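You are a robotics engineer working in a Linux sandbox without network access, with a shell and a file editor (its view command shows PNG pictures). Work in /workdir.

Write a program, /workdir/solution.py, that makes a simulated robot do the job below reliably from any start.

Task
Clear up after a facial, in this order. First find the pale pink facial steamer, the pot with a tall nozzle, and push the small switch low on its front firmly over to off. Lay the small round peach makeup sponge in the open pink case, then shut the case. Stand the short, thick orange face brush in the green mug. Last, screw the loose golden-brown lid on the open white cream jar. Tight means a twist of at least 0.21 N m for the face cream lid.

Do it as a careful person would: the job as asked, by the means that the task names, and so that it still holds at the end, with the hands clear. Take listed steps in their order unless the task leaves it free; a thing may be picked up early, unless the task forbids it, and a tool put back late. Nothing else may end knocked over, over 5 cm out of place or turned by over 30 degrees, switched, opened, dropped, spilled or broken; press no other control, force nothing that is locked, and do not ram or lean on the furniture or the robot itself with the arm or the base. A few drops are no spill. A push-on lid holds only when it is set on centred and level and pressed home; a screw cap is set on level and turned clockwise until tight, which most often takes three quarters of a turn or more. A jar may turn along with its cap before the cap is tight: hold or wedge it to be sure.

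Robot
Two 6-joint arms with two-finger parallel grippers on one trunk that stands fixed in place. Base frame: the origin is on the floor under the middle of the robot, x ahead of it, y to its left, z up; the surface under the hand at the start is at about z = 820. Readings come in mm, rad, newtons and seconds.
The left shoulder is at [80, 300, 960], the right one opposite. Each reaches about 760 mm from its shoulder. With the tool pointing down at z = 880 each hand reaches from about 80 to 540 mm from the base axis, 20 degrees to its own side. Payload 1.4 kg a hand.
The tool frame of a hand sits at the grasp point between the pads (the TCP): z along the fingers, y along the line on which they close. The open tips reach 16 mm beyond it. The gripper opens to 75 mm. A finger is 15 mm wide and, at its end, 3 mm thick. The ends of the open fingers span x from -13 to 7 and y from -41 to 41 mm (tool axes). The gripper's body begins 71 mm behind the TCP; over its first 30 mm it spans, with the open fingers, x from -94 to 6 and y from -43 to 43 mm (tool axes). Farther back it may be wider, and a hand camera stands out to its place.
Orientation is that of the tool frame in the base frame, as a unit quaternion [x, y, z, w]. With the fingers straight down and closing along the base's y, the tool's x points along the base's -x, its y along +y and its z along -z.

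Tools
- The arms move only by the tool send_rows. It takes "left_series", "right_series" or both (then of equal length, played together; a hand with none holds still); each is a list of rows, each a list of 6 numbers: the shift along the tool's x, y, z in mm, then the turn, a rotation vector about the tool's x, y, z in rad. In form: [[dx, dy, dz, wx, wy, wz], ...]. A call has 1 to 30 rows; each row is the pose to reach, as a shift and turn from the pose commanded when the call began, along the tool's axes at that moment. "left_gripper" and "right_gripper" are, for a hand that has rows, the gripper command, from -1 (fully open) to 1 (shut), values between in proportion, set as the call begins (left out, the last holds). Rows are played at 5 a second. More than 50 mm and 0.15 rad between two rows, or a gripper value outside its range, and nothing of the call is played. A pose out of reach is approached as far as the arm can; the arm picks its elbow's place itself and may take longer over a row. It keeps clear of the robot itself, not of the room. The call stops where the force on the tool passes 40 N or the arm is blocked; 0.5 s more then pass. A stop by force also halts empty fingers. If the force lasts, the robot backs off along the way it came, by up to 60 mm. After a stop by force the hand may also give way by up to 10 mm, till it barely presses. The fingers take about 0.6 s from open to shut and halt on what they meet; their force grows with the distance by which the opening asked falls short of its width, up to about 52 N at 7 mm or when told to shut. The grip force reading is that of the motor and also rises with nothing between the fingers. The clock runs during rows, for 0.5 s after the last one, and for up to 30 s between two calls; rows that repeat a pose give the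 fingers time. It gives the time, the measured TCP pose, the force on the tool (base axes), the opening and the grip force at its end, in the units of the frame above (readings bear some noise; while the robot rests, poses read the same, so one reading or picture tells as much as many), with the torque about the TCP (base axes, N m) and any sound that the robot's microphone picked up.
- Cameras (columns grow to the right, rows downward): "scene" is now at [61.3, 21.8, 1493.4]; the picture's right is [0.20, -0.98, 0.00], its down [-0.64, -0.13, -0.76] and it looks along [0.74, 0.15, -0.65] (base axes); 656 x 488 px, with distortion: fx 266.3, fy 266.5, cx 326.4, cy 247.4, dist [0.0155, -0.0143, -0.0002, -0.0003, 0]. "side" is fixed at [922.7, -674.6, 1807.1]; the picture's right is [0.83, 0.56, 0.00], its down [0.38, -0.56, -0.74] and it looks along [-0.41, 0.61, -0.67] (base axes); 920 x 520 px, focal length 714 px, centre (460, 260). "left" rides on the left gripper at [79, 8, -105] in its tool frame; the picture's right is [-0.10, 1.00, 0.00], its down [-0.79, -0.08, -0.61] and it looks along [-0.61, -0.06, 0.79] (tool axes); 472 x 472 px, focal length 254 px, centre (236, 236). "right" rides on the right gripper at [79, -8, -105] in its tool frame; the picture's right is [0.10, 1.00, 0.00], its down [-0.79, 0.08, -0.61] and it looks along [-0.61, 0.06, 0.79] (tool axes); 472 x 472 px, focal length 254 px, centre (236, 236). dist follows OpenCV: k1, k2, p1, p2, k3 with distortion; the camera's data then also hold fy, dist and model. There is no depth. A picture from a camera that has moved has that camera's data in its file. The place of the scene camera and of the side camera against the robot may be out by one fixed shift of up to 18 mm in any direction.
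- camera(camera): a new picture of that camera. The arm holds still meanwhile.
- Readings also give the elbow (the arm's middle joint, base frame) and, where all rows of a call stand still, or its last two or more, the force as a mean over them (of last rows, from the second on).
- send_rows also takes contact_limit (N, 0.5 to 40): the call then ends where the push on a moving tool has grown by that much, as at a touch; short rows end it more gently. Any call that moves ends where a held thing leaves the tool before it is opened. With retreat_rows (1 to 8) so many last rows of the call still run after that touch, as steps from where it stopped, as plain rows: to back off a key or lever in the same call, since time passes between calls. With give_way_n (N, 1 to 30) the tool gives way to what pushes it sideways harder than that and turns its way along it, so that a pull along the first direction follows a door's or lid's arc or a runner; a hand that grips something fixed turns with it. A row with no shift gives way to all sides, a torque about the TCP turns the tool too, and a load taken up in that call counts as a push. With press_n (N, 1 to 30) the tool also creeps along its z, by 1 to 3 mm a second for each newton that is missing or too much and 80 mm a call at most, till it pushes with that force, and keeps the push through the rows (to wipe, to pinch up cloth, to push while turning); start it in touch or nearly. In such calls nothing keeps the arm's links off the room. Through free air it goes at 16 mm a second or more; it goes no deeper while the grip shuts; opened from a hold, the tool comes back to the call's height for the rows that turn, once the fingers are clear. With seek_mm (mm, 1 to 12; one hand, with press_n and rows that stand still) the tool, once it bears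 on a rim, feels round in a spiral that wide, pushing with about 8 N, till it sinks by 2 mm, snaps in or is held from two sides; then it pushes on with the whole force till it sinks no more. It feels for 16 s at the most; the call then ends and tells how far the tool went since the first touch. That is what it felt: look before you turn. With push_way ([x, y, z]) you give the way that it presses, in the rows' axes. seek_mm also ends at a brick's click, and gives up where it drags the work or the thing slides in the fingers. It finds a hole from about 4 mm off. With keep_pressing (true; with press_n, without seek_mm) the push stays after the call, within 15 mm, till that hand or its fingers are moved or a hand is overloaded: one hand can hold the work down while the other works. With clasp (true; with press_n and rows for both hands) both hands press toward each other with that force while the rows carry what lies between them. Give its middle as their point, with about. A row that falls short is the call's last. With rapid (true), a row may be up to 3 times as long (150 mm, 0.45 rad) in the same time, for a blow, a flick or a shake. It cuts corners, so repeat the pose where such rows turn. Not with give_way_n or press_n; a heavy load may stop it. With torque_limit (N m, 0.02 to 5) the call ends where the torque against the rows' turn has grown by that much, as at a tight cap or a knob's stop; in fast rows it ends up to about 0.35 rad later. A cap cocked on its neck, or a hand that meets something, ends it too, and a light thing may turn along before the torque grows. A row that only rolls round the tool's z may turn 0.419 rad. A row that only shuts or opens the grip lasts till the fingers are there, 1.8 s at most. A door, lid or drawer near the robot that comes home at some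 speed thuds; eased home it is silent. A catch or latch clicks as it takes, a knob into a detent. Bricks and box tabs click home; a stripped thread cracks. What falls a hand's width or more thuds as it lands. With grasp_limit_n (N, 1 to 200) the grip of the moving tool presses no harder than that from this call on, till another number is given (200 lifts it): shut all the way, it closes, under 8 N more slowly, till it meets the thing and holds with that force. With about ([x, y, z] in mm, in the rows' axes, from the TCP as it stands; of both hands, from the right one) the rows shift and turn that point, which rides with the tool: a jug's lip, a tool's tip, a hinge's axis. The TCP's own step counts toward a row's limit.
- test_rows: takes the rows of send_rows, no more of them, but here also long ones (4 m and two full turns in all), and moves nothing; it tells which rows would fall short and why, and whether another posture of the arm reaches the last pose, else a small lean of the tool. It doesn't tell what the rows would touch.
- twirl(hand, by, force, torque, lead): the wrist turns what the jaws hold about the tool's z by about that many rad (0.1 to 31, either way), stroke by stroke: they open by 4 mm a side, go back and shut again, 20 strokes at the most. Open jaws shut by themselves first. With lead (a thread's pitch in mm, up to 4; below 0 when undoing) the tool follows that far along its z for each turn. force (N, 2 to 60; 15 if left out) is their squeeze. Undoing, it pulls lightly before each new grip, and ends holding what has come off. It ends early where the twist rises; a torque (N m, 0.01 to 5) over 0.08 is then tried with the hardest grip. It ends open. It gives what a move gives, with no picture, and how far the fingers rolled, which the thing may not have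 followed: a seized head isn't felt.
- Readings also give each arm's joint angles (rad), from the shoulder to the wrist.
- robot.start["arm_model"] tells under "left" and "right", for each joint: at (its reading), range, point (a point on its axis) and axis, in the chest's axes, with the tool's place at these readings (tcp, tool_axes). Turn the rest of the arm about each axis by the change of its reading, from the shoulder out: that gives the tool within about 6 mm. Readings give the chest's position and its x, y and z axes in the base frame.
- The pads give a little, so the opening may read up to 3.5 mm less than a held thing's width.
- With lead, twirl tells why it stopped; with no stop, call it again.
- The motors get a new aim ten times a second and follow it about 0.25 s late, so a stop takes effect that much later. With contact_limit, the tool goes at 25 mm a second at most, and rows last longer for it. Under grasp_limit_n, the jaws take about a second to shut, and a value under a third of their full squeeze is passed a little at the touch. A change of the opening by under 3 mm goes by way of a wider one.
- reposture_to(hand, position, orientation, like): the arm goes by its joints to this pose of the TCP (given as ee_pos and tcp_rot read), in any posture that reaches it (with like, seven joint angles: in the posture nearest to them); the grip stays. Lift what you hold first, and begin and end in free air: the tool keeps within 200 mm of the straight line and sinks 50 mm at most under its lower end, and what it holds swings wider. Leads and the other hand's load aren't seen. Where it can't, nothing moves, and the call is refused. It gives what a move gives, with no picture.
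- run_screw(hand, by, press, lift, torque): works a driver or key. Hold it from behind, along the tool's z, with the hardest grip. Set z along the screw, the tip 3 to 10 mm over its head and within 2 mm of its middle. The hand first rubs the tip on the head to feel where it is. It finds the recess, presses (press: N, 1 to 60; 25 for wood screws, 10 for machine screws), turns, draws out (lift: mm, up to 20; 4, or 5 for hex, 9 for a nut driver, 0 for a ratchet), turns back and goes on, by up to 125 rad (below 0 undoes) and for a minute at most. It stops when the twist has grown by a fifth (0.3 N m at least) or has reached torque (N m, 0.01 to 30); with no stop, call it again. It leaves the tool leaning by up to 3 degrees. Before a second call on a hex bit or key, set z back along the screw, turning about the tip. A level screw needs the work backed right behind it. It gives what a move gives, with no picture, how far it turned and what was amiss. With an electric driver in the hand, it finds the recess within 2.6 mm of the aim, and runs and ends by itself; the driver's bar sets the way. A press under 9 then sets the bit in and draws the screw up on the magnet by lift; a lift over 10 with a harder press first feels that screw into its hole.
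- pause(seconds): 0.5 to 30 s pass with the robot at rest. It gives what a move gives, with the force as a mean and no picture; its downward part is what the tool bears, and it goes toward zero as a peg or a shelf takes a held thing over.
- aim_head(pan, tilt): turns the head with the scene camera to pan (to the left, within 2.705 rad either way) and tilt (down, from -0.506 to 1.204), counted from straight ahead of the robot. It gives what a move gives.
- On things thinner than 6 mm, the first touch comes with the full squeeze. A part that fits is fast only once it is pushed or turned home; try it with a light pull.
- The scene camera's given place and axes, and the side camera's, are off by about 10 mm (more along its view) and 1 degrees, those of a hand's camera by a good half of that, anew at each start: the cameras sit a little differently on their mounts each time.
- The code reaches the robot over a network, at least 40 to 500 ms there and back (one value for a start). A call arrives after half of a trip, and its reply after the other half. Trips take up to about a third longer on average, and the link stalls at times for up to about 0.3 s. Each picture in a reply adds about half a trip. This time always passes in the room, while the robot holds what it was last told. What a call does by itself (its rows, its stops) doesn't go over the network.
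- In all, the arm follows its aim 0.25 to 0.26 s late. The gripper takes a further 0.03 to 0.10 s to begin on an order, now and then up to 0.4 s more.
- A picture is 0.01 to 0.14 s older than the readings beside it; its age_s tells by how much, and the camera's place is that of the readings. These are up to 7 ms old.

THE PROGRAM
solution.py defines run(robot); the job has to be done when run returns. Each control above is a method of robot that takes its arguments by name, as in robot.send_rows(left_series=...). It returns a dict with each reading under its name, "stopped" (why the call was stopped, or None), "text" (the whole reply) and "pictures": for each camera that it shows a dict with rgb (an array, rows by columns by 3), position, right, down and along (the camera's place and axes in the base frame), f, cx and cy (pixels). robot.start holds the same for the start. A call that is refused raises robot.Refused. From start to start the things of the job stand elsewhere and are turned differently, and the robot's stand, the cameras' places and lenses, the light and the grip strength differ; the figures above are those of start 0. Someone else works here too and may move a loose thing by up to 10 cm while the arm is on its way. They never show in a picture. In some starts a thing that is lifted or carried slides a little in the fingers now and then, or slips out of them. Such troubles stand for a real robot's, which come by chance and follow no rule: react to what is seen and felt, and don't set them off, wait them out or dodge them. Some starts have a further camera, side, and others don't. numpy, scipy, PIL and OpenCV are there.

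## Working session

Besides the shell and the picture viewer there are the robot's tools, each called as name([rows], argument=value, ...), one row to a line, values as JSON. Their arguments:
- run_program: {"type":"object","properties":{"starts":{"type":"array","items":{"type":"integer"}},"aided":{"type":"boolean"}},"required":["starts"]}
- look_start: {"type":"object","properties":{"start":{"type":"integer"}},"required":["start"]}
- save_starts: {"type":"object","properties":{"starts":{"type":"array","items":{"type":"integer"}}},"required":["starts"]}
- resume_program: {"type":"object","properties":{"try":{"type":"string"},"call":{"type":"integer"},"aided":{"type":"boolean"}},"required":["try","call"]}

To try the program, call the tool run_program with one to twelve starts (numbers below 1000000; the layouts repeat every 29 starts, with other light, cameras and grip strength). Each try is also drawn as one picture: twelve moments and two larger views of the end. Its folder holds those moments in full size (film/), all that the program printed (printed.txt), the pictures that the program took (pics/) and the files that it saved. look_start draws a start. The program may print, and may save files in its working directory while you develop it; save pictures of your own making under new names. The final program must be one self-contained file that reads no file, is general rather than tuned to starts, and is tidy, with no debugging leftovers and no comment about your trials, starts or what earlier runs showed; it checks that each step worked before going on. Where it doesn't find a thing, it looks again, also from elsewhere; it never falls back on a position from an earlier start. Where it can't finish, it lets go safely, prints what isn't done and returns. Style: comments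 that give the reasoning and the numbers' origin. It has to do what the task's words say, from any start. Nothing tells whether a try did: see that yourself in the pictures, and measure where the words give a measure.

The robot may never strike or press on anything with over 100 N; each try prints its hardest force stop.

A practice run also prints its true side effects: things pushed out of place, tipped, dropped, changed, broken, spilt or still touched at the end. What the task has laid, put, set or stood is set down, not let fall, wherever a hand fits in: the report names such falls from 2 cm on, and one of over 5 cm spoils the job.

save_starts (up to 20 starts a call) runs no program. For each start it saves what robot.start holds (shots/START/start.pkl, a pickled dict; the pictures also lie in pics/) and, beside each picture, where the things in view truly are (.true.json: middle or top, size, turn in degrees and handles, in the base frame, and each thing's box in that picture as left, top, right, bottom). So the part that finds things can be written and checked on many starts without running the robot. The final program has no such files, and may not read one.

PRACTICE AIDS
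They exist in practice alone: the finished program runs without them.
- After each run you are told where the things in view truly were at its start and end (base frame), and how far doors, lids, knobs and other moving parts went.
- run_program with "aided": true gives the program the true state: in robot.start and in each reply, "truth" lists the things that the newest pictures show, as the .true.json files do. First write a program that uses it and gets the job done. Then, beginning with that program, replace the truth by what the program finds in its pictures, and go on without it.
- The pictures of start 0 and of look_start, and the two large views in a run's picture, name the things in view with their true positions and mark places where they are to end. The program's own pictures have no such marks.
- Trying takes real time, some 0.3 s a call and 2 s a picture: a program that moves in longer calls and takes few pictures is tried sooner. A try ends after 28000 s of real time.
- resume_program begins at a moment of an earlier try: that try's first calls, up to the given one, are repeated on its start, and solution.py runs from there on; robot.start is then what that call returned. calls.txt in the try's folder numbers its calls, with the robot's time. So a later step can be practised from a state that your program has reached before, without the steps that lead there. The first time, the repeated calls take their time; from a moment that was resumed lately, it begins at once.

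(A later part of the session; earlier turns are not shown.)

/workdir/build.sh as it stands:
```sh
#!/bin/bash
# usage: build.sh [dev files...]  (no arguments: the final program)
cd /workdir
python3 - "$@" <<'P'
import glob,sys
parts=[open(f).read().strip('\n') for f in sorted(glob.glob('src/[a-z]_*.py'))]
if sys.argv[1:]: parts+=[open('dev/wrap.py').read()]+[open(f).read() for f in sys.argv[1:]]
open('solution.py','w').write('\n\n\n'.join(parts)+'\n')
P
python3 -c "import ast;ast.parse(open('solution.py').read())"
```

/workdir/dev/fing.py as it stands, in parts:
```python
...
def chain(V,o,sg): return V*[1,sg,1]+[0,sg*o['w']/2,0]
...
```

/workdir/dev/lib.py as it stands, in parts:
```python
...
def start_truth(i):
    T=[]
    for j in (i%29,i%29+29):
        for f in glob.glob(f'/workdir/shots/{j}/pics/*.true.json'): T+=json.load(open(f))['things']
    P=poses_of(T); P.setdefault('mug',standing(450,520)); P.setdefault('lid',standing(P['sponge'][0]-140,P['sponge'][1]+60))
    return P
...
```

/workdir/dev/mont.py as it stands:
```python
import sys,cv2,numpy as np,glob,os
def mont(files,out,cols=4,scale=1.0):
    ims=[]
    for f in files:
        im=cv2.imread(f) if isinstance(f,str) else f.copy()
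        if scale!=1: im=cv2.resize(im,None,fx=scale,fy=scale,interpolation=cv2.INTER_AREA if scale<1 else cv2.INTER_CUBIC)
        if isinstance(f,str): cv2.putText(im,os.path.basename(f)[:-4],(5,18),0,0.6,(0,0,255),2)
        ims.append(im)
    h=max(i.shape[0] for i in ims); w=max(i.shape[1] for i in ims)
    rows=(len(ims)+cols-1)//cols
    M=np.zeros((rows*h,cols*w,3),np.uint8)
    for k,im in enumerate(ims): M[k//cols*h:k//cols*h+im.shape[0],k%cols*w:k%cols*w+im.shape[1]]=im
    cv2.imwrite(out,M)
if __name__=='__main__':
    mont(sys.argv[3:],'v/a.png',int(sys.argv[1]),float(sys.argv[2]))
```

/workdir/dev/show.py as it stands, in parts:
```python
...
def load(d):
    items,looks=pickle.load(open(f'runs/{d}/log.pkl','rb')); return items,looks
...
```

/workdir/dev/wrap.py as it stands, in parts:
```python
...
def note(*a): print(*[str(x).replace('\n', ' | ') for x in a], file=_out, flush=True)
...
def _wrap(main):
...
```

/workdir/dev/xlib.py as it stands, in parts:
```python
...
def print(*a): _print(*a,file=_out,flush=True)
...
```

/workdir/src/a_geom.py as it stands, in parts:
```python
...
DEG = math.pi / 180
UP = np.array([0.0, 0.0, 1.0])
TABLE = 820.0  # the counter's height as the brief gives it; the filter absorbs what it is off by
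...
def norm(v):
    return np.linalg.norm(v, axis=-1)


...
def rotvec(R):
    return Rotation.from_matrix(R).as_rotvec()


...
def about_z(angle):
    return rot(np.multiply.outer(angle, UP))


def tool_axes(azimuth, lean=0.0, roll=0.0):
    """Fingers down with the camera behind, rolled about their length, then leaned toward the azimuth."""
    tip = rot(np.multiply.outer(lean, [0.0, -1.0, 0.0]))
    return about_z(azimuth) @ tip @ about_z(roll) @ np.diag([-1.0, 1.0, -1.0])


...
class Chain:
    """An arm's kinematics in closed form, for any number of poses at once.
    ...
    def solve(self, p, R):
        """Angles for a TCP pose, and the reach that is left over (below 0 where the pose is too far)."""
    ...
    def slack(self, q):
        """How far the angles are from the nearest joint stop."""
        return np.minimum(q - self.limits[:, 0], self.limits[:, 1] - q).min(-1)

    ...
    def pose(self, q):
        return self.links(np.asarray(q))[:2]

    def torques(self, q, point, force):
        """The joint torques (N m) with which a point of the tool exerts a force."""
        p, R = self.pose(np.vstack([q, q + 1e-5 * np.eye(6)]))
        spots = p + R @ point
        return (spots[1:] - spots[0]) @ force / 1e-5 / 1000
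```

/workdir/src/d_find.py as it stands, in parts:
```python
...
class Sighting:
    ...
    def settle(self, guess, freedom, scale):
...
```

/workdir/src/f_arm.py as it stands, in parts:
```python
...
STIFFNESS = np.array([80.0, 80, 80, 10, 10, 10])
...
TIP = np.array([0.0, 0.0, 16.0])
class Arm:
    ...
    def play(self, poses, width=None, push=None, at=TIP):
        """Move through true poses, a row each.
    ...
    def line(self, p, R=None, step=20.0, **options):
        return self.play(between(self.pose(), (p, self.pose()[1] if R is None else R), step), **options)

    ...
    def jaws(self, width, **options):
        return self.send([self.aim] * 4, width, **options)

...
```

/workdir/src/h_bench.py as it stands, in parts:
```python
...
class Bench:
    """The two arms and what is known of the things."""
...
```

```bash
cd /workdir && sed -n '/hover 0 /,$p' runs/015_start2/out.txt | cut -c1-200 | grep -v settle | head -50; python3 - <<'E'
import pickle
items,looks=pickle.load(open('runs/015_start2/log.pkl','rb'))
for t in items[-1][2]['truth']: print(t)
print(items[-3][2]['text'])
E
cat runs/015_start2/printed.txt
```

```text
hover 0 [ 0.7 -0.3 49.9] F [ 2.9 -0.8 -0.3] Tz 0.01 e6 -0.2   [([450.0, 241.0, 877.0], -50.0, 0), ([449.0, 242.0, 843.0], 108.0, 0)] 202
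down [ 0.5 -0.2 45.1] F [ 0.7 -0.6  5.2] Tz 0.01 e6 0.1   [([450.0, 242.0, 873.0], -50.0, 0), ([449.0, 242.0, 843.0], 108.0, 0)] 202
press [-4.2 -1.1 44.6] F [1.3 0.4 7.5] Tz -0.04 e6 0.0   [([446.0, 241.0, 873.0], -50.0, 1), ([449.0, 242.0, 843.0], 108.0, 0)] 202
ease [-4.6 -1.2 45.9] F [-4.4  1.  -1.3] Tz -0.03 e6 0.1   [([445.0, 241.0, 873.0], -50.0, 1), ([449.0, 242.0, 843.0], 108.0, 0)] 202
turn 12 [-7.9  1.2 37.4] F [-0.6  0.6  6.6] Tz 0.07 e6 -0.5   [([442.0, 243.0, 866.0], -66.0, 1), ([443.0, 243.0, 844.0], 95.0, 1)] 199
turn 24 [-8.5  1.8 35.4] F [ 3.9 -0.2 18.8] Tz 0.08 e6 -0.6   [([443.0, 243.0, 865.0], -83.0, 0), ([443.0, 243.0, 843.0], 95.0, 0)] 182
turn 36 [-12.    2.5  29.6] F [ 1.4  0.4 27. ] Tz 0.04 e6 -0.4   [([443.0, 243.0, 865.0], -100.0, 0), ([443.0, 243.0, 843.0], 95.0, 0)] 165
unload [-7.1  1.2 38.8] F [-3.2  1.2 -2.9] Tz 0.02 e6 -0.1   [([443.0, 243.0, 866.0], -100.0, 0), ([443.0, 243.0, 844.0], 95.0, 0)] 165
turn 36 [-12.2   3.2  34.9] F [ 0.8 -0.6 28.7] Tz 0.08 e6 -1.3   [([443.0, 243.0, 865.0], -122.0, 0), ([443.0, 243.0, 843.0], 95.0, 0)] 143
turn 24 [-9.2  2.1 40.9] F [ 0.2  0.9 20.4] Tz 0.06 e6 -1.2   [([443.0, 243.0, 865.0], -145.0, 0), ([443.0, 243.0, 843.0], 94.0, 0)] 121
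turn 12 [-8.9  2.6 42.5] F [-1.3  0.2  8.7] Tz 0.08 e6 -0.8   [([443.0, 243.0, 865.0], -168.0, 0), ([443.0, 243.0, 843.0], 94.0, 0)] 98
unload [-8.4  2.4 43.9] F [-4.5  1.3  0.1] Tz 0.05 e6 -0.4   [([443.0, 243.0, 865.0], -169.0, 0), ([443.0, 243.0, 843.0], 94.0, 0)] 97
turn 36 [-13.5   3.6  35.8] F [ 1.6 -0.4 30.6] Tz 0.1 e6 -1.0   [([442.0, 245.0, 864.0], 174.0, 0), ([442.0, 245.0, 843.0], 93.0, 0)] 81
turn 36 [-13.9   4.2  35.5] F [-0.3  0.6 29.8] Tz 0.08 e6 -0.7   [([442.0, 245.0, 864.0], 157.0, 0), ([442.0, 245.0, 843.0], 93.0, 0)] 64
turn 36 [-14.2   4.7  35.3] F [ 2.9  0.3 30.8] Tz 0.07 e6 -0.9   [([442.0, 245.0, 864.0], 140.0, 0), ([442.0, 245.0, 843.0], 93.0, 0)] 47
turn 36 [-14.4   5.1  35.3] F [-1.8  0.2 29.2] Tz 0.24 e6 -1.5   [([442.0, 245.0, 864.0], 123.0, 0), ([442.0, 245.0, 843.0], 92.0, 0)] 31
unload [-10.1   3.7  45.1] F [-1.5  0.7 -0.6] Tz 0.0 e6 -0.1   [([442.0, 244.0, 864.0], 122.0, 0), ([442.0, 244.0, 843.0], 90.0, 0)] 32
turn 36 [-16.4   6.2  34.1] F [ 2.5 -0.6 30.5] Tz 0.29 e6 -2.6   [([440.0, 248.0, 864.0], 107.0, 0), ([440.0, 248.0, 843.0], 79.0, 0)] 28
turn 36 [-16.4   7.1  34. ] F [ 1.1 -0.1 29. ] Tz 0.28 e6 -2.3   [([440.0, 248.0, 864.0], 89.0, 0), ([440.0, 248.0, 843.0], 62.0, 0)] 27
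turn 36 [-16.9   7.6  34.1] F [ 2.  -0.3 29.9] Tz 0.33 e6 -2.1   [([440.0, 248.0, 864.0], 72.0, 0), ([440.0, 248.0, 843.0], 44.0, 0)] 28
turn 36 [-16.8   6.8  34.1] F [ 1.4 -0.3 30.1] Tz 0.3 e6 -2.1   [([440.0, 246.0, 864.0], 54.0, 0), ([440.0, 246.0, 843.0], 27.0, 0)] 27
unload [-11.7   5.3  43.7] F [-1.4  0.7 -0.2] Tz 0.07 e6 -0.6   [([440.0, 246.0, 864.0], 53.0, 0), ([440.0, 246.0, 843.0], 25.0, 0)] 28
#138 look left () jar:- sponge:0.96/0.88/0.5
cpu 6.059011448
{'name': 'steamer switch', 'centre': [726.0, 165.0, 836.0], 'handles': [[723.0, 165.0, 837.0]], 'moves': 'turns', 'axis': [0.0, 1.0, 0.0], 'pivot': [727.0, 165.0, 836.0], 'now': 9.0, 'shut_open': [-9.0, 9.0]}
{'name': 'makeup sponge', 'centre': [610.0, 30.0, 834.0], 'corners': [[636.0, 30.0, 834.0], [610.0, 57.0, 834.0], [584.0, 30.0, 834.0], [610.0, 3.0, 834.0]], 'top_z': 848.0}
{'name': 'travel soap case', 'top': [480.0, -116.0, 823.0], 'size': [90.0, 58.0], 'yaw': 171.0}
{'name': 'travel soap case lid', 'centre': [474.0, -156.0, 892.0], 'handles': [[473.0, -163.0, 928.0]], 'moves': 'turns', 'axis': [0.99, -0.15, 0.0], 'pivot': [475.0, -150.0, 858.0], 'now': 100.0, 'shut_open': [0.0, 140.0]}
{'name': 'silicone face brush', 'centre': [403.0, 470.0, 883.0], 'size': [32.0, 32.0, 118.0], 'yaw': -163.0, 'tilt': 0, 'foot_top_z': [824.0, 942.0]}
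{'name': 'mint mug', 'top': [406.0, 471.0, 824.0], 'size': [47.0, 47.0], 'yaw': -166.0}
{'name': 'face cream jar', 'centre': [440.0, 246.0, 843.0], 'size': [60.0, 60.0, 46.0], 'yaw': 25.0, 'tilt': 0, 'foot_top_z': [820.0, 866.0]}
{'name': 'face cream lid', 'centre': [440.0, 246.0, 864.0], 'size': [61.0, 58.0, 13.0], 'yaw': 53.0, 'tilt': 0, 'foot_top_z': [857.0, 870.0]}
{'name': 'tooth mug', 'centre': [391.0, 467.0, 869.0], 'size': [111.0, 76.0, 98.0], 'yaw': -166.0, 'tilt': 0, 'foot_top_z': [820.0, 918.0]}
{'name': 'folded glasses', 'centre': [650.0, 420.0, 841.0], 'size': [138.0, 50.0, 41.0], 'yaw': -85.0, 'tilt': 0, 'foot_top_z': [820.0, 861.0]}
{'name': 'left bench drawer', 'centre': [560.0, 396.0, 669.0], 'handles': [[330.0, 397.0, 692.0]], 'moves': 'slides', 'axis': [-1.0, 0.0, 0.0], 'now': 0.0, 'shut_open': [0.0, 400.0]}
{'name': 'comb', 'centre': [765.0, 310.0, 822.0], 'size': [120.0, 36.0, 5.0], 'yaw': -82.0, 'tilt': 0, 'foot_top_z': [820.0, 825.0]}
{'name': 'mouthwash cap', 'centre': [450.0, -450.0, 982.0], 'size': [38.0, 38.0, 18.0], 'yaw': -90.0, 'tilt': 0, 'foot_top_z': [973.0, 991.0]}
{'name': 'travel soap case', 'centre': [480.0, -116.0, 838.0], 'size': [100.0, 68.0, 36.0], 'yaw': 171.0, 'tilt': 0, 'foot_top_z': [820.0, 856.0]}
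{'name': 'jade bangle', 'centre': [755.0, 440.0, 825.0], 'size': [76.0, 78.0, 11.0], 'yaw': -90.0, 'tilt': 0, 'foot_top_z': [820.0, 831.0]}
{'name': 'mouthwash bottle', 'centre': [450.0, -450.0, 904.0], 'size': [60.0, 60.0, 168.0], 'yaw': -90.0, 'tilt': 0, 'foot_top_z': [820.0, 988.0]}
clock: 247.0
left_ee_pos: [432.9, 248.1, 882.4]
left_tcp_rot: [0.284, 0.954, -0.033, 0.087]
left_wrist_force: [-2.5, 0.6, -0.8]
left_mean force: [-3.64, 0.8, -0.81]
left_ft_torque: [-0.01, -0.03, -0.02]
left_width: 74.9
left_finger_force: 0.0
left_joint angles: [0.147, 0.449, 0.0, 1.648, 0.881, 1.48, -0.424]
left_elbow: [193.0, 280.1, 1197.8]
right_ee_pos: [80.7, -554.0, 1030.6]
right_tcp_rot: [0.673, 0.732, -0.072, 0.079]
right_wrist_force: [0.3, -0.9, 0.0]
right_mean force: [0.05, -0.48, -0.1]
right_ft_torque: [-0.01, 0.0, -0.01]
right_width: 75.0
right_finger_force: 0.0
right_joint angles: [-1.491, -0.077, 0.0, 1.684, 1.321, 1.569, -0.002]
right_elbow: [59.8, -299.9, 1223.0]
left joints allow a turn about the tool's z of: [1.571, -2.618]
chest position: [0.2, -0.0, 960.0]
chest axes: [[1.0, 0.0, 0.0], [0.0, 1.0, 0.0], [0.0, 0.0, 1.0]]
head pan, tilt: [0.302, 0.901]
```

```bash
cd /workdir && cat dev/plan3.py; cat > dev/b3.py <<'E'
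from lib import *
st=pickle.load(open('shots/0/start.pkl','rb')); ch=Chain(st['arm_model']['left'],np.array(st['chest position']))
print(ch.upper,ch.fore,ch.knuckle,np.degrees(ch.limits))
foot=np.array([-1,0,18.5])
print('radii',[(i,int(norm(start_truth(i)['jar'][:2]-ch.foot[:2]))) for i in range(29)])
for r in (300,380,440,480,500,520,540,560,580):
    s=''
    for lean in (0,5,10,15,20,25,30):
        c=np.array([60+r,300,857.]); worst=(0,0); ok=[]
        for a in np.arange(-80,81,10):
            R=about_z(a*DEG)@tool_axes(0.,lean*DEG); f=np.array([-1,0,11.5])+7*(R.T@-UP); p=c-R@f
            q,sp=ch.solve(p,R)
            if sp>4 and ch.slack(q)>3*DEG:
                aim=q+ch.torques(q,f,-36*UP)/STIFFNESS; P,A=ch.pose(aim); g=(int(norm(P-p)),round(norm(rotvec(A@R.T)),2))
                if abs(a)<=40: worst=max(worst,g)
                ok.append(a)
        s+=f' | {lean}: {worst} {max(ok) if ok else 0}'
    print(r,s)
E
python3 dev/b3.py | sed 's/np.float64//g'
```

```text
from plan1 import *
def bench_of(i):
    st=pickle.load(open(f'shots/{i}/start.pkl','rb')); b=Bench(Rob(st)); T=start_truth(i)
    for n in T: b.enter(n,T[n])
    b.parked={b.arms[1]}
    return b
def show(p):
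    if p.cost==np.inf: return 'INF'
    q=np.degrees(p.arm.chain.solve(p.p,p.R)[0]).round()
    return f"{p.cost:.1f}{p.arm.side[0]} l{math.degrees(math.acos(-p.R[2,2])):.0f} r{q[5]:.0f}"
if __name__=='__main__':
  for i in range(29):
    b=bench_of(i); o=f'{i:2d}'
    for n,leans,f in(('sponge',np.arange(0,56,5),plan_sponge_drop),('brush',np.arange(0,51,5),plan_brush_drop),('lid',np.arange(0,41,5),plan_lid_seat)):
        t=time.time(); p=plan_pick(b,n,leans,lambda a,g:f(b,a,g)); o+=f' | {n} {show(p)}'
        if p.cost<np.inf: d=f(b,p.arm,Grip(n,b[n],(p.p,p.R))); o+=' > '+show(d)
        o+=f' {time.time()-t:.0f}s'; b.known.discard(n)
        if n=='sponge': t=time.time(); o+=f' | shut {show(plan_shut(b))} {time.time()-t:.0f}s'
    print(o,flush=True)
263.9911172748053 252.26638698011277 73.99201753146049 [[-173.    148.  ]
 [ -27.98  178.02]
 [ -11.74  161.26]
 [-164.24   11.76]
 [ -88.     88.  ]
 [-118.    118.  ]]
radii [(0, 378), (1, 443), (2, 393), (3, 411), (4, 424), (5, 359), (6, 514), (7, 440), (8, 381), (9, 414), (10, 423), (11, 478), (12, 315), (13, 397), (14, 523), (15, 558), (16, 350), (17, 533), (18, 431), (19, 330), (20, 557), (21, 383), (22, 380), (23, 538), (24, 357), (25, 496), (26, 318), (27, 295), (28, 470)]
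300  | 0: (61, (0.13)) 80 | 5: (64, (0.17)) 80 | 10: (74, (0.24)) 80 | 15: (92, (0.33)) 80 | 20: (113, (0.41)) 80 | 25: (135, (0.5)) 80 | 30: (158, (0.59)) 80
380  | 0: (85, (0.16)) 80 | 5: (87, (0.21)) 80 | 10: (95, (0.28)) 80 | 15: (109, (0.36)) 80 | 20: (128, (0.45)) 80 | 25: (149, (0.54)) 80 | 30: (171, (0.62)) 80
440  | 0: (108, (0.19)) 80 | 5: (109, (0.24)) 80 | 10: (114, (0.31)) 80 | 15: (127, (0.4)) 80 | 20: (144, (0.48)) 80 | 25: (163, (0.57)) 80 | 30: (184, (0.65)) 80
480  | 0: (0, 0) 80 | 5: (124, (0.26)) 80 | 10: (128, (0.33)) 80 | 15: (140, (0.42)) 80 | 20: (156, (0.5)) 80 | 25: (175, (0.59)) 80 | 30: (195, (0.67)) 80
500  | 0: (0, 0) 0 | 5: (0, 0) 80 | 10: (135, (0.33)) 80 | 15: (147, (0.43)) 80 | 20: (162, (0.51)) 80 | 25: (181, (0.6)) 80 | 30: (201, (0.68)) 80
520  | 0: (0, 0) 0 | 5: (0, 0) 0 | 10: (0, 0) 0 | 15: (153, (0.43)) 50 | 20: (169, (0.52)) 70 | 25: (187, (0.61)) 70 | 30: (207, (0.69)) 70
540  | 0: (0, 0) 0 | 5: (0, 0) 0 | 10: (0, 0) 0 | 15: (0, 0) 0 | 20: (175, (0.53)) 40 | 25: (194, (0.62)) 60 | 30: (213, (0.7)) 60
560  | 0: (0, 0) 0 | 5: (0, 0) 0 | 10: (0, 0) 0 | 15: (0, 0) 0 | 20: (0, 0) 0 | 25: (200, (0.63)) 40 | 30: (220, (0.71)) 50
580  | 0: (0, 0) 0 | 5: (0, 0) 0 | 10: (0, 0) 0 | 15: (0, 0) 0 | 20: (0, 0) 0 | 25: (0, 0) 0 | 30: (226, (0.72)) 30
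```

```bash
cd /workdir
cat > dev/e3.py <<'E'
def main(robot):
    bench = Bench(robot); arm = bench.arms[1]
    arm.jaws(0)
    for x, lean in ((480, 0), (540, 5), (560, 12), (420, 25), (420, 3)):
        R = tool_axes(0.0, lean * DEG); p = np.array([x, -290, TABLE]) - R @ TIP
        arm.settle(p + 30 * UP, R, 3); arm.settle(p + 2 * UP, R, 3)
        note('---', x, lean)
        last = 0
        for N in (12, 22, 26, 30, 33, 36, 39, 42, 45, 48, 51):
            r = arm.play([(p, R)] * 4, push=np.outer(np.linspace(last, N, 4), -UP)); last = N
            if not r['stopped']:
                P, A = arm.chain.pose(arm.aim); gap = (round(norm(P - arm.reading[0])), round(norm(rotvec(A @ arm.reading[1].T)), 2), np.degrees(arm.aim - arm.q).round(1))
            else: gap = r['stopped'][:70]
            note(N, gap, arm.force, r.get('right_mean force'), arm.pose()[0] - p)
            if r['stopped']: break
        if not r['stopped']: arm.play([(p, R)] * 4, push=np.outer(np.linspace(last, 0, 4), -UP))
        arm.line(p + 30 * UP, R)
run = _wrap(main)
E
./build.sh dev/e3.py
```

```text
(no output)
```

run_program(starts=[0])

```text
start 0: the program ran to its end; ended at 95 s after 56 calls; force stops 2, the hardest at 42 N; side effects: none; picture: runs/016_start0/film.png
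truly, at the start (base frame, mm): steamer switch middle [726.0, 165.0, 836.0], turned to 9.0 degrees (shut -9.0, open 9.0); makeup sponge middle [610.0, 30.0, 834.0]; travel soap case top [507.0, -102.0, 823.0], turned -140.0 degrees; travel soap case lid middle [533.0, -133.0, 892.0], turned to 100.0 degrees (shut 0.0, open 140.0); silicone face brush middle [509.0, 258.0, 879.0], turned -180.0 degrees; mint mug top [508.0, 537.0, 824.0], turned 56.0 degrees; face cream jar middle [417.0, 175.0, 843.0], turned 44.0 degrees; electric toothbrush middle [419.0, -380.0, 840.0], turned -90.0 degrees; mouthwash bottle middle [450.0, -450.0, 904.0], turned -90.0 degrees; mouthwash cap middle [450.0, -450.0, 982.0], turned -90.0 degrees; electric toothbrush middle [429.0, -495.0, 840.0], turned -90.0 degrees; face cream lid middle [470.0, 90.0, 826.0], turned -90.0 degrees; travel soap case middle [507.0, -102.0, 838.0], turned -140.0 degrees; tooth mug middle [517.0, 550.0, 869.0], turned 56.0 degrees; nail polish cap middle [650.0, -200.0, 858.0], turned -90.0 degrees; folded glasses middle [650.0, 420.0, 841.0], turned -85.0 degrees
truly, at the end (base frame, mm): steamer switch middle [726.0, 165.0, 836.0], turned to 9.0 degrees (shut -9.0, open 9.0); makeup sponge middle [610.0, 30.0, 834.0]; travel soap case top [507.0, -102.0, 823.0], turned -140.0 degrees; travel soap case lid middle [533.0, -133.0, 892.0], turned to 100.0 degrees (shut 0.0, open 140.0); silicone face brush middle [509.0, 258.0, 879.0], turned -180.0 degrees; mint mug top [508.0, 537.0, 824.0], turned 56.0 degrees; face cream jar middle [417.0, 175.0, 843.0], turned 44.0 degrees; electric toothbrush middle [419.0, -380.0, 840.0], turned -90.0 degrees; mouthwash bottle middle [450.0, -450.0, 904.0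], turned -90.0 degrees; mouthwash cap middle [450.0, -450.0, 982.0], turned -90.0 degrees; travel soap case middle [507.0, -102.0, 838.0], turned -140.0 degrees; electric toothbrush middle [429.0, -495.0, 840.0], turned -90.0 degrees; face cream lid middle [470.0, 90.0, 826.0], turned -90.0 degrees; nail polish cap middle [650.0, -200.0, 858.0], turned -90.0 degrees; nail polish bottle middle [650.0, -200.0, 837.0], turned -90.0 degrees; tooth mug middle [517.0, 550.0, 869.0], turned 56.0 degrees
truly, parts that move: steamer switch turns from -9 (shut) to 9 (open) degrees: 9 at the start, 9 to 9 on the way, 9 at the end; travel soap case lid turns from 0 (shut) to 140 (open) degrees: 100 at the start, 100 to 100 on the way, 100 at the end; middle bench drawer slides from 0 (shut) to 400 (open) mm: 0 at the start, 0 to 0 on the way, 0 at the end
```

```bash
cd /workdir && cat runs/016_start0/out.txt | grep -v settle | cut -c1-170 | sed 's/np.float64//'
```

```text
--- 480 0
12 (31, (0.04), array([-0. , -3.3,  1.7, -2.8,  0. ,  0. ])) [-0.5 -0.8 12. ] [-0.5, -0.37, 11.88] [ 0.3 -0.1 -1.4]
22 (58, (0.07), array([-0.1, -6.1,  3.1, -5.2, -0. ,  0.1])) [ 3.7 -0.5 22.3] [3.0, -0.9, 22.06] [ 0.4  0.2 -2.3]
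26 (68, (0.08), array([-0. , -7.2,  3.6, -6.1, -0. ,  0. ])) [-1.   0.4 24.4] [-1.37, -0.56, 25.01] [ 0.3 -0.1 -2.8]
30 (78, (0.09), array([-0.1, -8.2,  4.1, -7.2,  0.1,  0.1])) [-2.  -0.8 27. ] [-2.4, -0.37, 27.95] [-0.5  0.1 -3.8]
33 (82, (0.09), array([-0. , -8.6,  4.3, -7.9,  0. ,  0.1])) [-0.3 -0.5 30.2] [-0.17, 0.14, 30.07] [-2.7 -0.4 -8. ]
36 (89, (0.09), array([-0. , -9.4,  4.6, -8.6,  0. ,  0.2])) [-1.8 -0.9 31.7] [-2.33, -0.08, 32.16] [-3.1 -0.3 -8.8]
#10 send_rows STOPPED stopped in row 6 (right hand): the arm was blocked (hand on something outside); the commanded pose is now the measured one {}
39 stopped in row 6 (right hand): the arm was blocked (hand on something  [0.  1.1 4.2] [0.41, 0.03, 35.08] [-8.4 -1.1 -0.3]
--- 540 5
12 (41, (0.09), array([-0.1, -4.5,  0.6,  0.1,  0.1,  0. ])) [ 5.1 -0.3 13.7] [5.06, 0.12, 12.74] [ 1.6  0.1 -1.5]
22 (73, (0.16), array([ 0.1, -8.7,  0.1,  0.3, -0.1, -0. ])) [ 2.8 -0.8 21.9] [3.08, 0.7, 22.28] [ 0.1 -1.1 -3.3]
26 (85, (0.17), array([-0. , -9.3,  1.8, -1.2,  0. ,  0. ])) [-1.3 -0.3 24.3] [-1.34, 0.08, 25.19] [-1.  -0.2 -4.8]
30 (96, (0.19), array([  0.1, -10.1,   2.8,  -1.8,  -0.1,   0. ])) [ 0.8  1.  27.9] [1.18, -0.09, 28.67] [-1.7 -0.8 -8.1]
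#21 send_rows STOPPED stopped in row 6 (right hand): the arm was blocked (hand on something outside); the commanded pose is now the measured one {}
33 stopped in row 6 (right hand): the arm was blocked (hand on something  [4.5 0.5 4.2] [-2.88, 0.49, 29.91] [ 1.  -0.5 -0.2]
--- 560 12
12 (48, (0.11), array([-0.1, -3.7,  2.7,  0.1,  0.3,  0. ])) [-3.6 -0.7 11.7] [-3.49, -0.47, 12.22] [-1.2 -0.3 -1.5]
22 (86, (0.21), array([-0.1, -7. ,  4.5,  0.7,  0.3, -0. ])) [ 0.6  0.1 23.1] [0.05, 0.0, 22.14] [-2.4  0.2 -3.3]
26 (99, (0.24), array([-0.1, -8.2,  5.2,  0.7,  0.3,  0.1])) [-2.2  0.4 25.2] [-2.1, -0.2, 24.96] [-4.  -0.3 -5.2]
30 (110, (0.28), array([-0. , -9.1,  5.5,  1.1,  0.3,  0. ])) [-1.7 -0.3 28.1] [-1.17, -0.25, 27.67] [ -5.8  -0.8 -10.2]
#32 send_rows STOPPED stopped in row 6 (right hand): the arm was blocked (hand on something outside); the commanded pose is now the measured one {}
33 stopped in row 6 (right hand): the arm was blocked (hand on something  [2.5 1.  3.2] [1.14, 0.31, 29.79] [-0.7 -1.  -0.1]
--- 420 25
12 (48, (0.16), array([-0. , -3.2,  1.9,  4.3,  0.1, -0.1])) [ 0.   0.4 13.6] [-0.37, 0.48, 13.09] [-4.5 -0.4 -1.1]
22 (86, (0.29), array([ 0.1, -5.3,  4.1,  7.3,  0.1, -0.2])) [-1.8  0.7 20.7] [-1.35, 0.49, 21.37] [-7.4 -0.8 -3. ]
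26 (97, (0.33), array([-0.1, -5.7,  4.6,  8.7,  0.2, -0.2])) [ 0.2  0.1 23.4] [0.09, 0.21, 24.09] [-11.   -0.2  -7.3]
30 (112, (0.39), array([ 0.1, -6.6,  5.4, 10.2,  0.1, -0.3])) [ 0.4  0.1 27.6] [0.28, 0.36, 27.43] [-11.4  -0.9  -7.7]
33 (124, (0.43), array([-0.1, -7.4,  5.8, 11.5,  0.2, -0.2])) [-0.8 -0.8 30.6] [-1.17, -0.53, 30.4] [-12.    0.3  -8.2]
36 (135, (0.47), array([ 0.1, -8. ,  6.7, 12.2,  0.1, -0.2])) [-1.7  0.8 32.9] [-1.4, 0.18, 32.44] [-12.3  -0.5  -8.1]
39 (146, (0.51), array([ 0.1, -8.7,  7.3, 13.3,  0.1, -0.3])) [ 0.   0.3 33.9] [0.0, 0.39, 34.72] [-12.7  -0.8  -8.3]
#43 send_rows STOPPED stopped in row 6 (right hand): the force on the tool passed its limit at 42 N (the readings are from after the stop); the commanded pose is now the 
42 stopped in row 6 (right hand): the force on the tool passed its limit  [-1.   0.5  3.5] [3.8, 0.85, 39.7] [ 0.7  4.2 -0.5]
--- 420 3
12 (24, (0.04), array([ 0.1, -2.7,  1.7, -2. , -0.1, -0. ])) [ 3.   1.2 14.4] [3.67, 0.86, 14.09] [-0.1 -0.9 -1.2]
22 (45, (0.08), array([ 0.2, -5.1,  3. , -3.6, -0.2, -0. ])) [ 0.9  1.5 22.6] [0.06, 0.12, 22.07] [-0.4 -0.7 -2. ]
26 (52, (0.09), array([ 0.1, -6.2,  3.2, -4. , -0.3,  0. ])) [ 0.2  0.5 26. ] [0.52, 0.16, 26.17] [-1.4 -0.2 -2.8]
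30 (57, (0.1), array([ 0.1, -6.7,  3.7, -4.9, -0.2,  0.1])) [ 0.  -0.7 28.8] [0.12, -0.14, 28.94] [-3.3 -0.3 -5.7]
33 (62, (0.1), array([ 0.2, -7.1,  4.2, -5.5, -0.3, -0. ])) [-1.5  0.4 30.7] [-0.95, -0.34, 31.51] [-4.  -0.7 -7.3]
36 (68, (0.11), array([ 0.2, -8. ,  4.4, -5.8, -0.3,  0. ])) [ 0.4  0.3 33.6] [-0.1, 0.38, 33.01] [-4.2 -1.  -7.5]
39 (74, (0.12), array([ 0.2, -8.4,  5.1, -6.6, -0.3, -0.1])) [ 0.3  0.2 36.1] [-0.1, -0.06, 36.61] [-4.1 -0.8 -7.8]
#55 send_rows STOPPED stopped in row 5 (right hand): the force on the tool passed its limit at 42 N (the readings are from after the stop); the commanded pose is now the 
42 stopped in row 5 (right hand): the force on the tool passed its limit  [-0.6 -0.2  5. ] None [-8.6 -0.5 -0.6]
cpu 0.837889563
```

```bash
cd /workdir
cat > dev/b4.py <<'E'
from lib import *
task=('steamer switch','makeup sponge','travel soap case','travel soap case lid','silicone face brush','mint mug','tooth mug','face cream jar','face cream lid')
for i in range(29):
    D={}
    for j in (i,i+29):
        for f in glob.glob(f'shots/{j}/pics/*.true.json'):
            for t in json.load(open(f))['things']: D[t['name']]=t
    st=pickle.load(open(f'shots/{i}/start.pkl','rb'))
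    hx=[t['handles'][0][0] for n,t in D.items() if 'drawer' in n and 'handles' in t]
    o=[f"{n.split()[-1][:7]}({t['centre'][0]:.0f},{t['centre'][1]:.0f},{t.get('foot_top_z',[0,0])[1]-820:.0f})" for n,t in D.items() if n not in task and 'centre' in t and 'drawer' not in n and 815<t['centre'][2]<1000 and -330<t['centre'][1]<560 and t['centre'][0]<720]
    print(i,int(st['left_ee_pos'][0]),int(min(hx)) if hx else None,' '.join(o))
E
python3 dev/b4.py
```

```text
0 397 None cap(650,-200,68) glasses(650,420,41)
1 305 380 cap(700,-250,68) bottle(700,-250,35)
2 397 None cap(650,-200,68) bottle(650,-200,35) glasses(650,420,41)
3 497 280 glasses(600,370,41) comb(715,260,5) bangle(705,390,11) jug(632,536,150)
4 397 None cap(600,-200,68) bottle(600,-200,35) glasses(600,420,41)
5 397 None cap(650,-150,68) bottle(650,-150,35) glasses(650,470,41)
6 397 None cap(650,-150,68) glasses(650,470,41)
7 308 None cap(650,-200,68) bottle(650,-200,35)
8 398 None 
9 397 None cap(650,-200,68) glasses(650,420,41)
10 398 None glasses(650,370,41) cap(650,-250,68) bottle(650,-250,35)
11 305 None cap(600,-200,68) bottle(600,-200,35)
12 397 None cap(650,-200,68) glasses(650,420,41)
13 394 None cap(650,-200,68) bottle(650,-200,35) glasses(650,420,41)
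14 306 None cap(600,-200,68) bottle(600,-200,35)
15 397 None cap(650,-150,68) bottle(650,-150,35)
16 399 None glasses(650,420,41) cap(650,-200,68)
17 396 None cap(650,-200,68) bottle(650,-200,35) glasses(650,420,41)
18 397 None cap(650,-200,68) glasses(650,420,41) bottle(650,-200,35)
19 397 None cap(650,-200,68) glasses(650,420,41)
20 398 None cap(650,-200,68) glasses(650,420,41)
21 398 330 glasses(650,420,41) cap(650,-200,68) bottle(650,-200,35)
22 399 330 cap(650,-200,68) glasses(650,420,41) bottle(650,-200,35)
23 398 None cap(650,-200,68) glasses(650,420,41) bottle(650,-200,35)
24 305 None 
25 397 None cap(650,-150,68)
26 397 280 cap(600,-200,68) glasses(600,420,41) bottle(600,-200,35)
27 397 None cap(650,-150,68) bottle(650,-150,35) glasses(650,470,41)
28 308 None cap(700,-200,68)
```

```bash
cd /workdir && python3 dev/mont.py 3 0.62 shots/1/pics/000_side.png shots/3/pics/000_side.png shots/27/pics/000_side.png shots/1/pics/000_scene.png shots/3/pics/000_scene.png shots/27/pics/000_scene.png 2>&1 | tail -1; ls shots/1/pics shots/3/pics shots/27/pics | head -40
```

```text
shots/1/pics:
000_left.json
000_left.png
000_left.true.json
000_right.json
000_right.png
000_right.true.json
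000_scene.json
000_scene.png
000_scene.true.json
000_side.json
000_side.png
000_side.true.json

shots/27/pics:
000_left.json
000_left.png
000_left.true.json
000_right.json
000_right.png
000_right.true.json
000_scene.json
000_scene.png
000_scene.true.json
000_side.json
000_side.png
000_side.true.json

shots/3/pics:
000_left.json
000_left.png
000_left.true.json
000_right.json
000_right.png
000_right.true.json
000_scene.json
000_scene.png
000_scene.true.json
000_side.json
000_side.png
```

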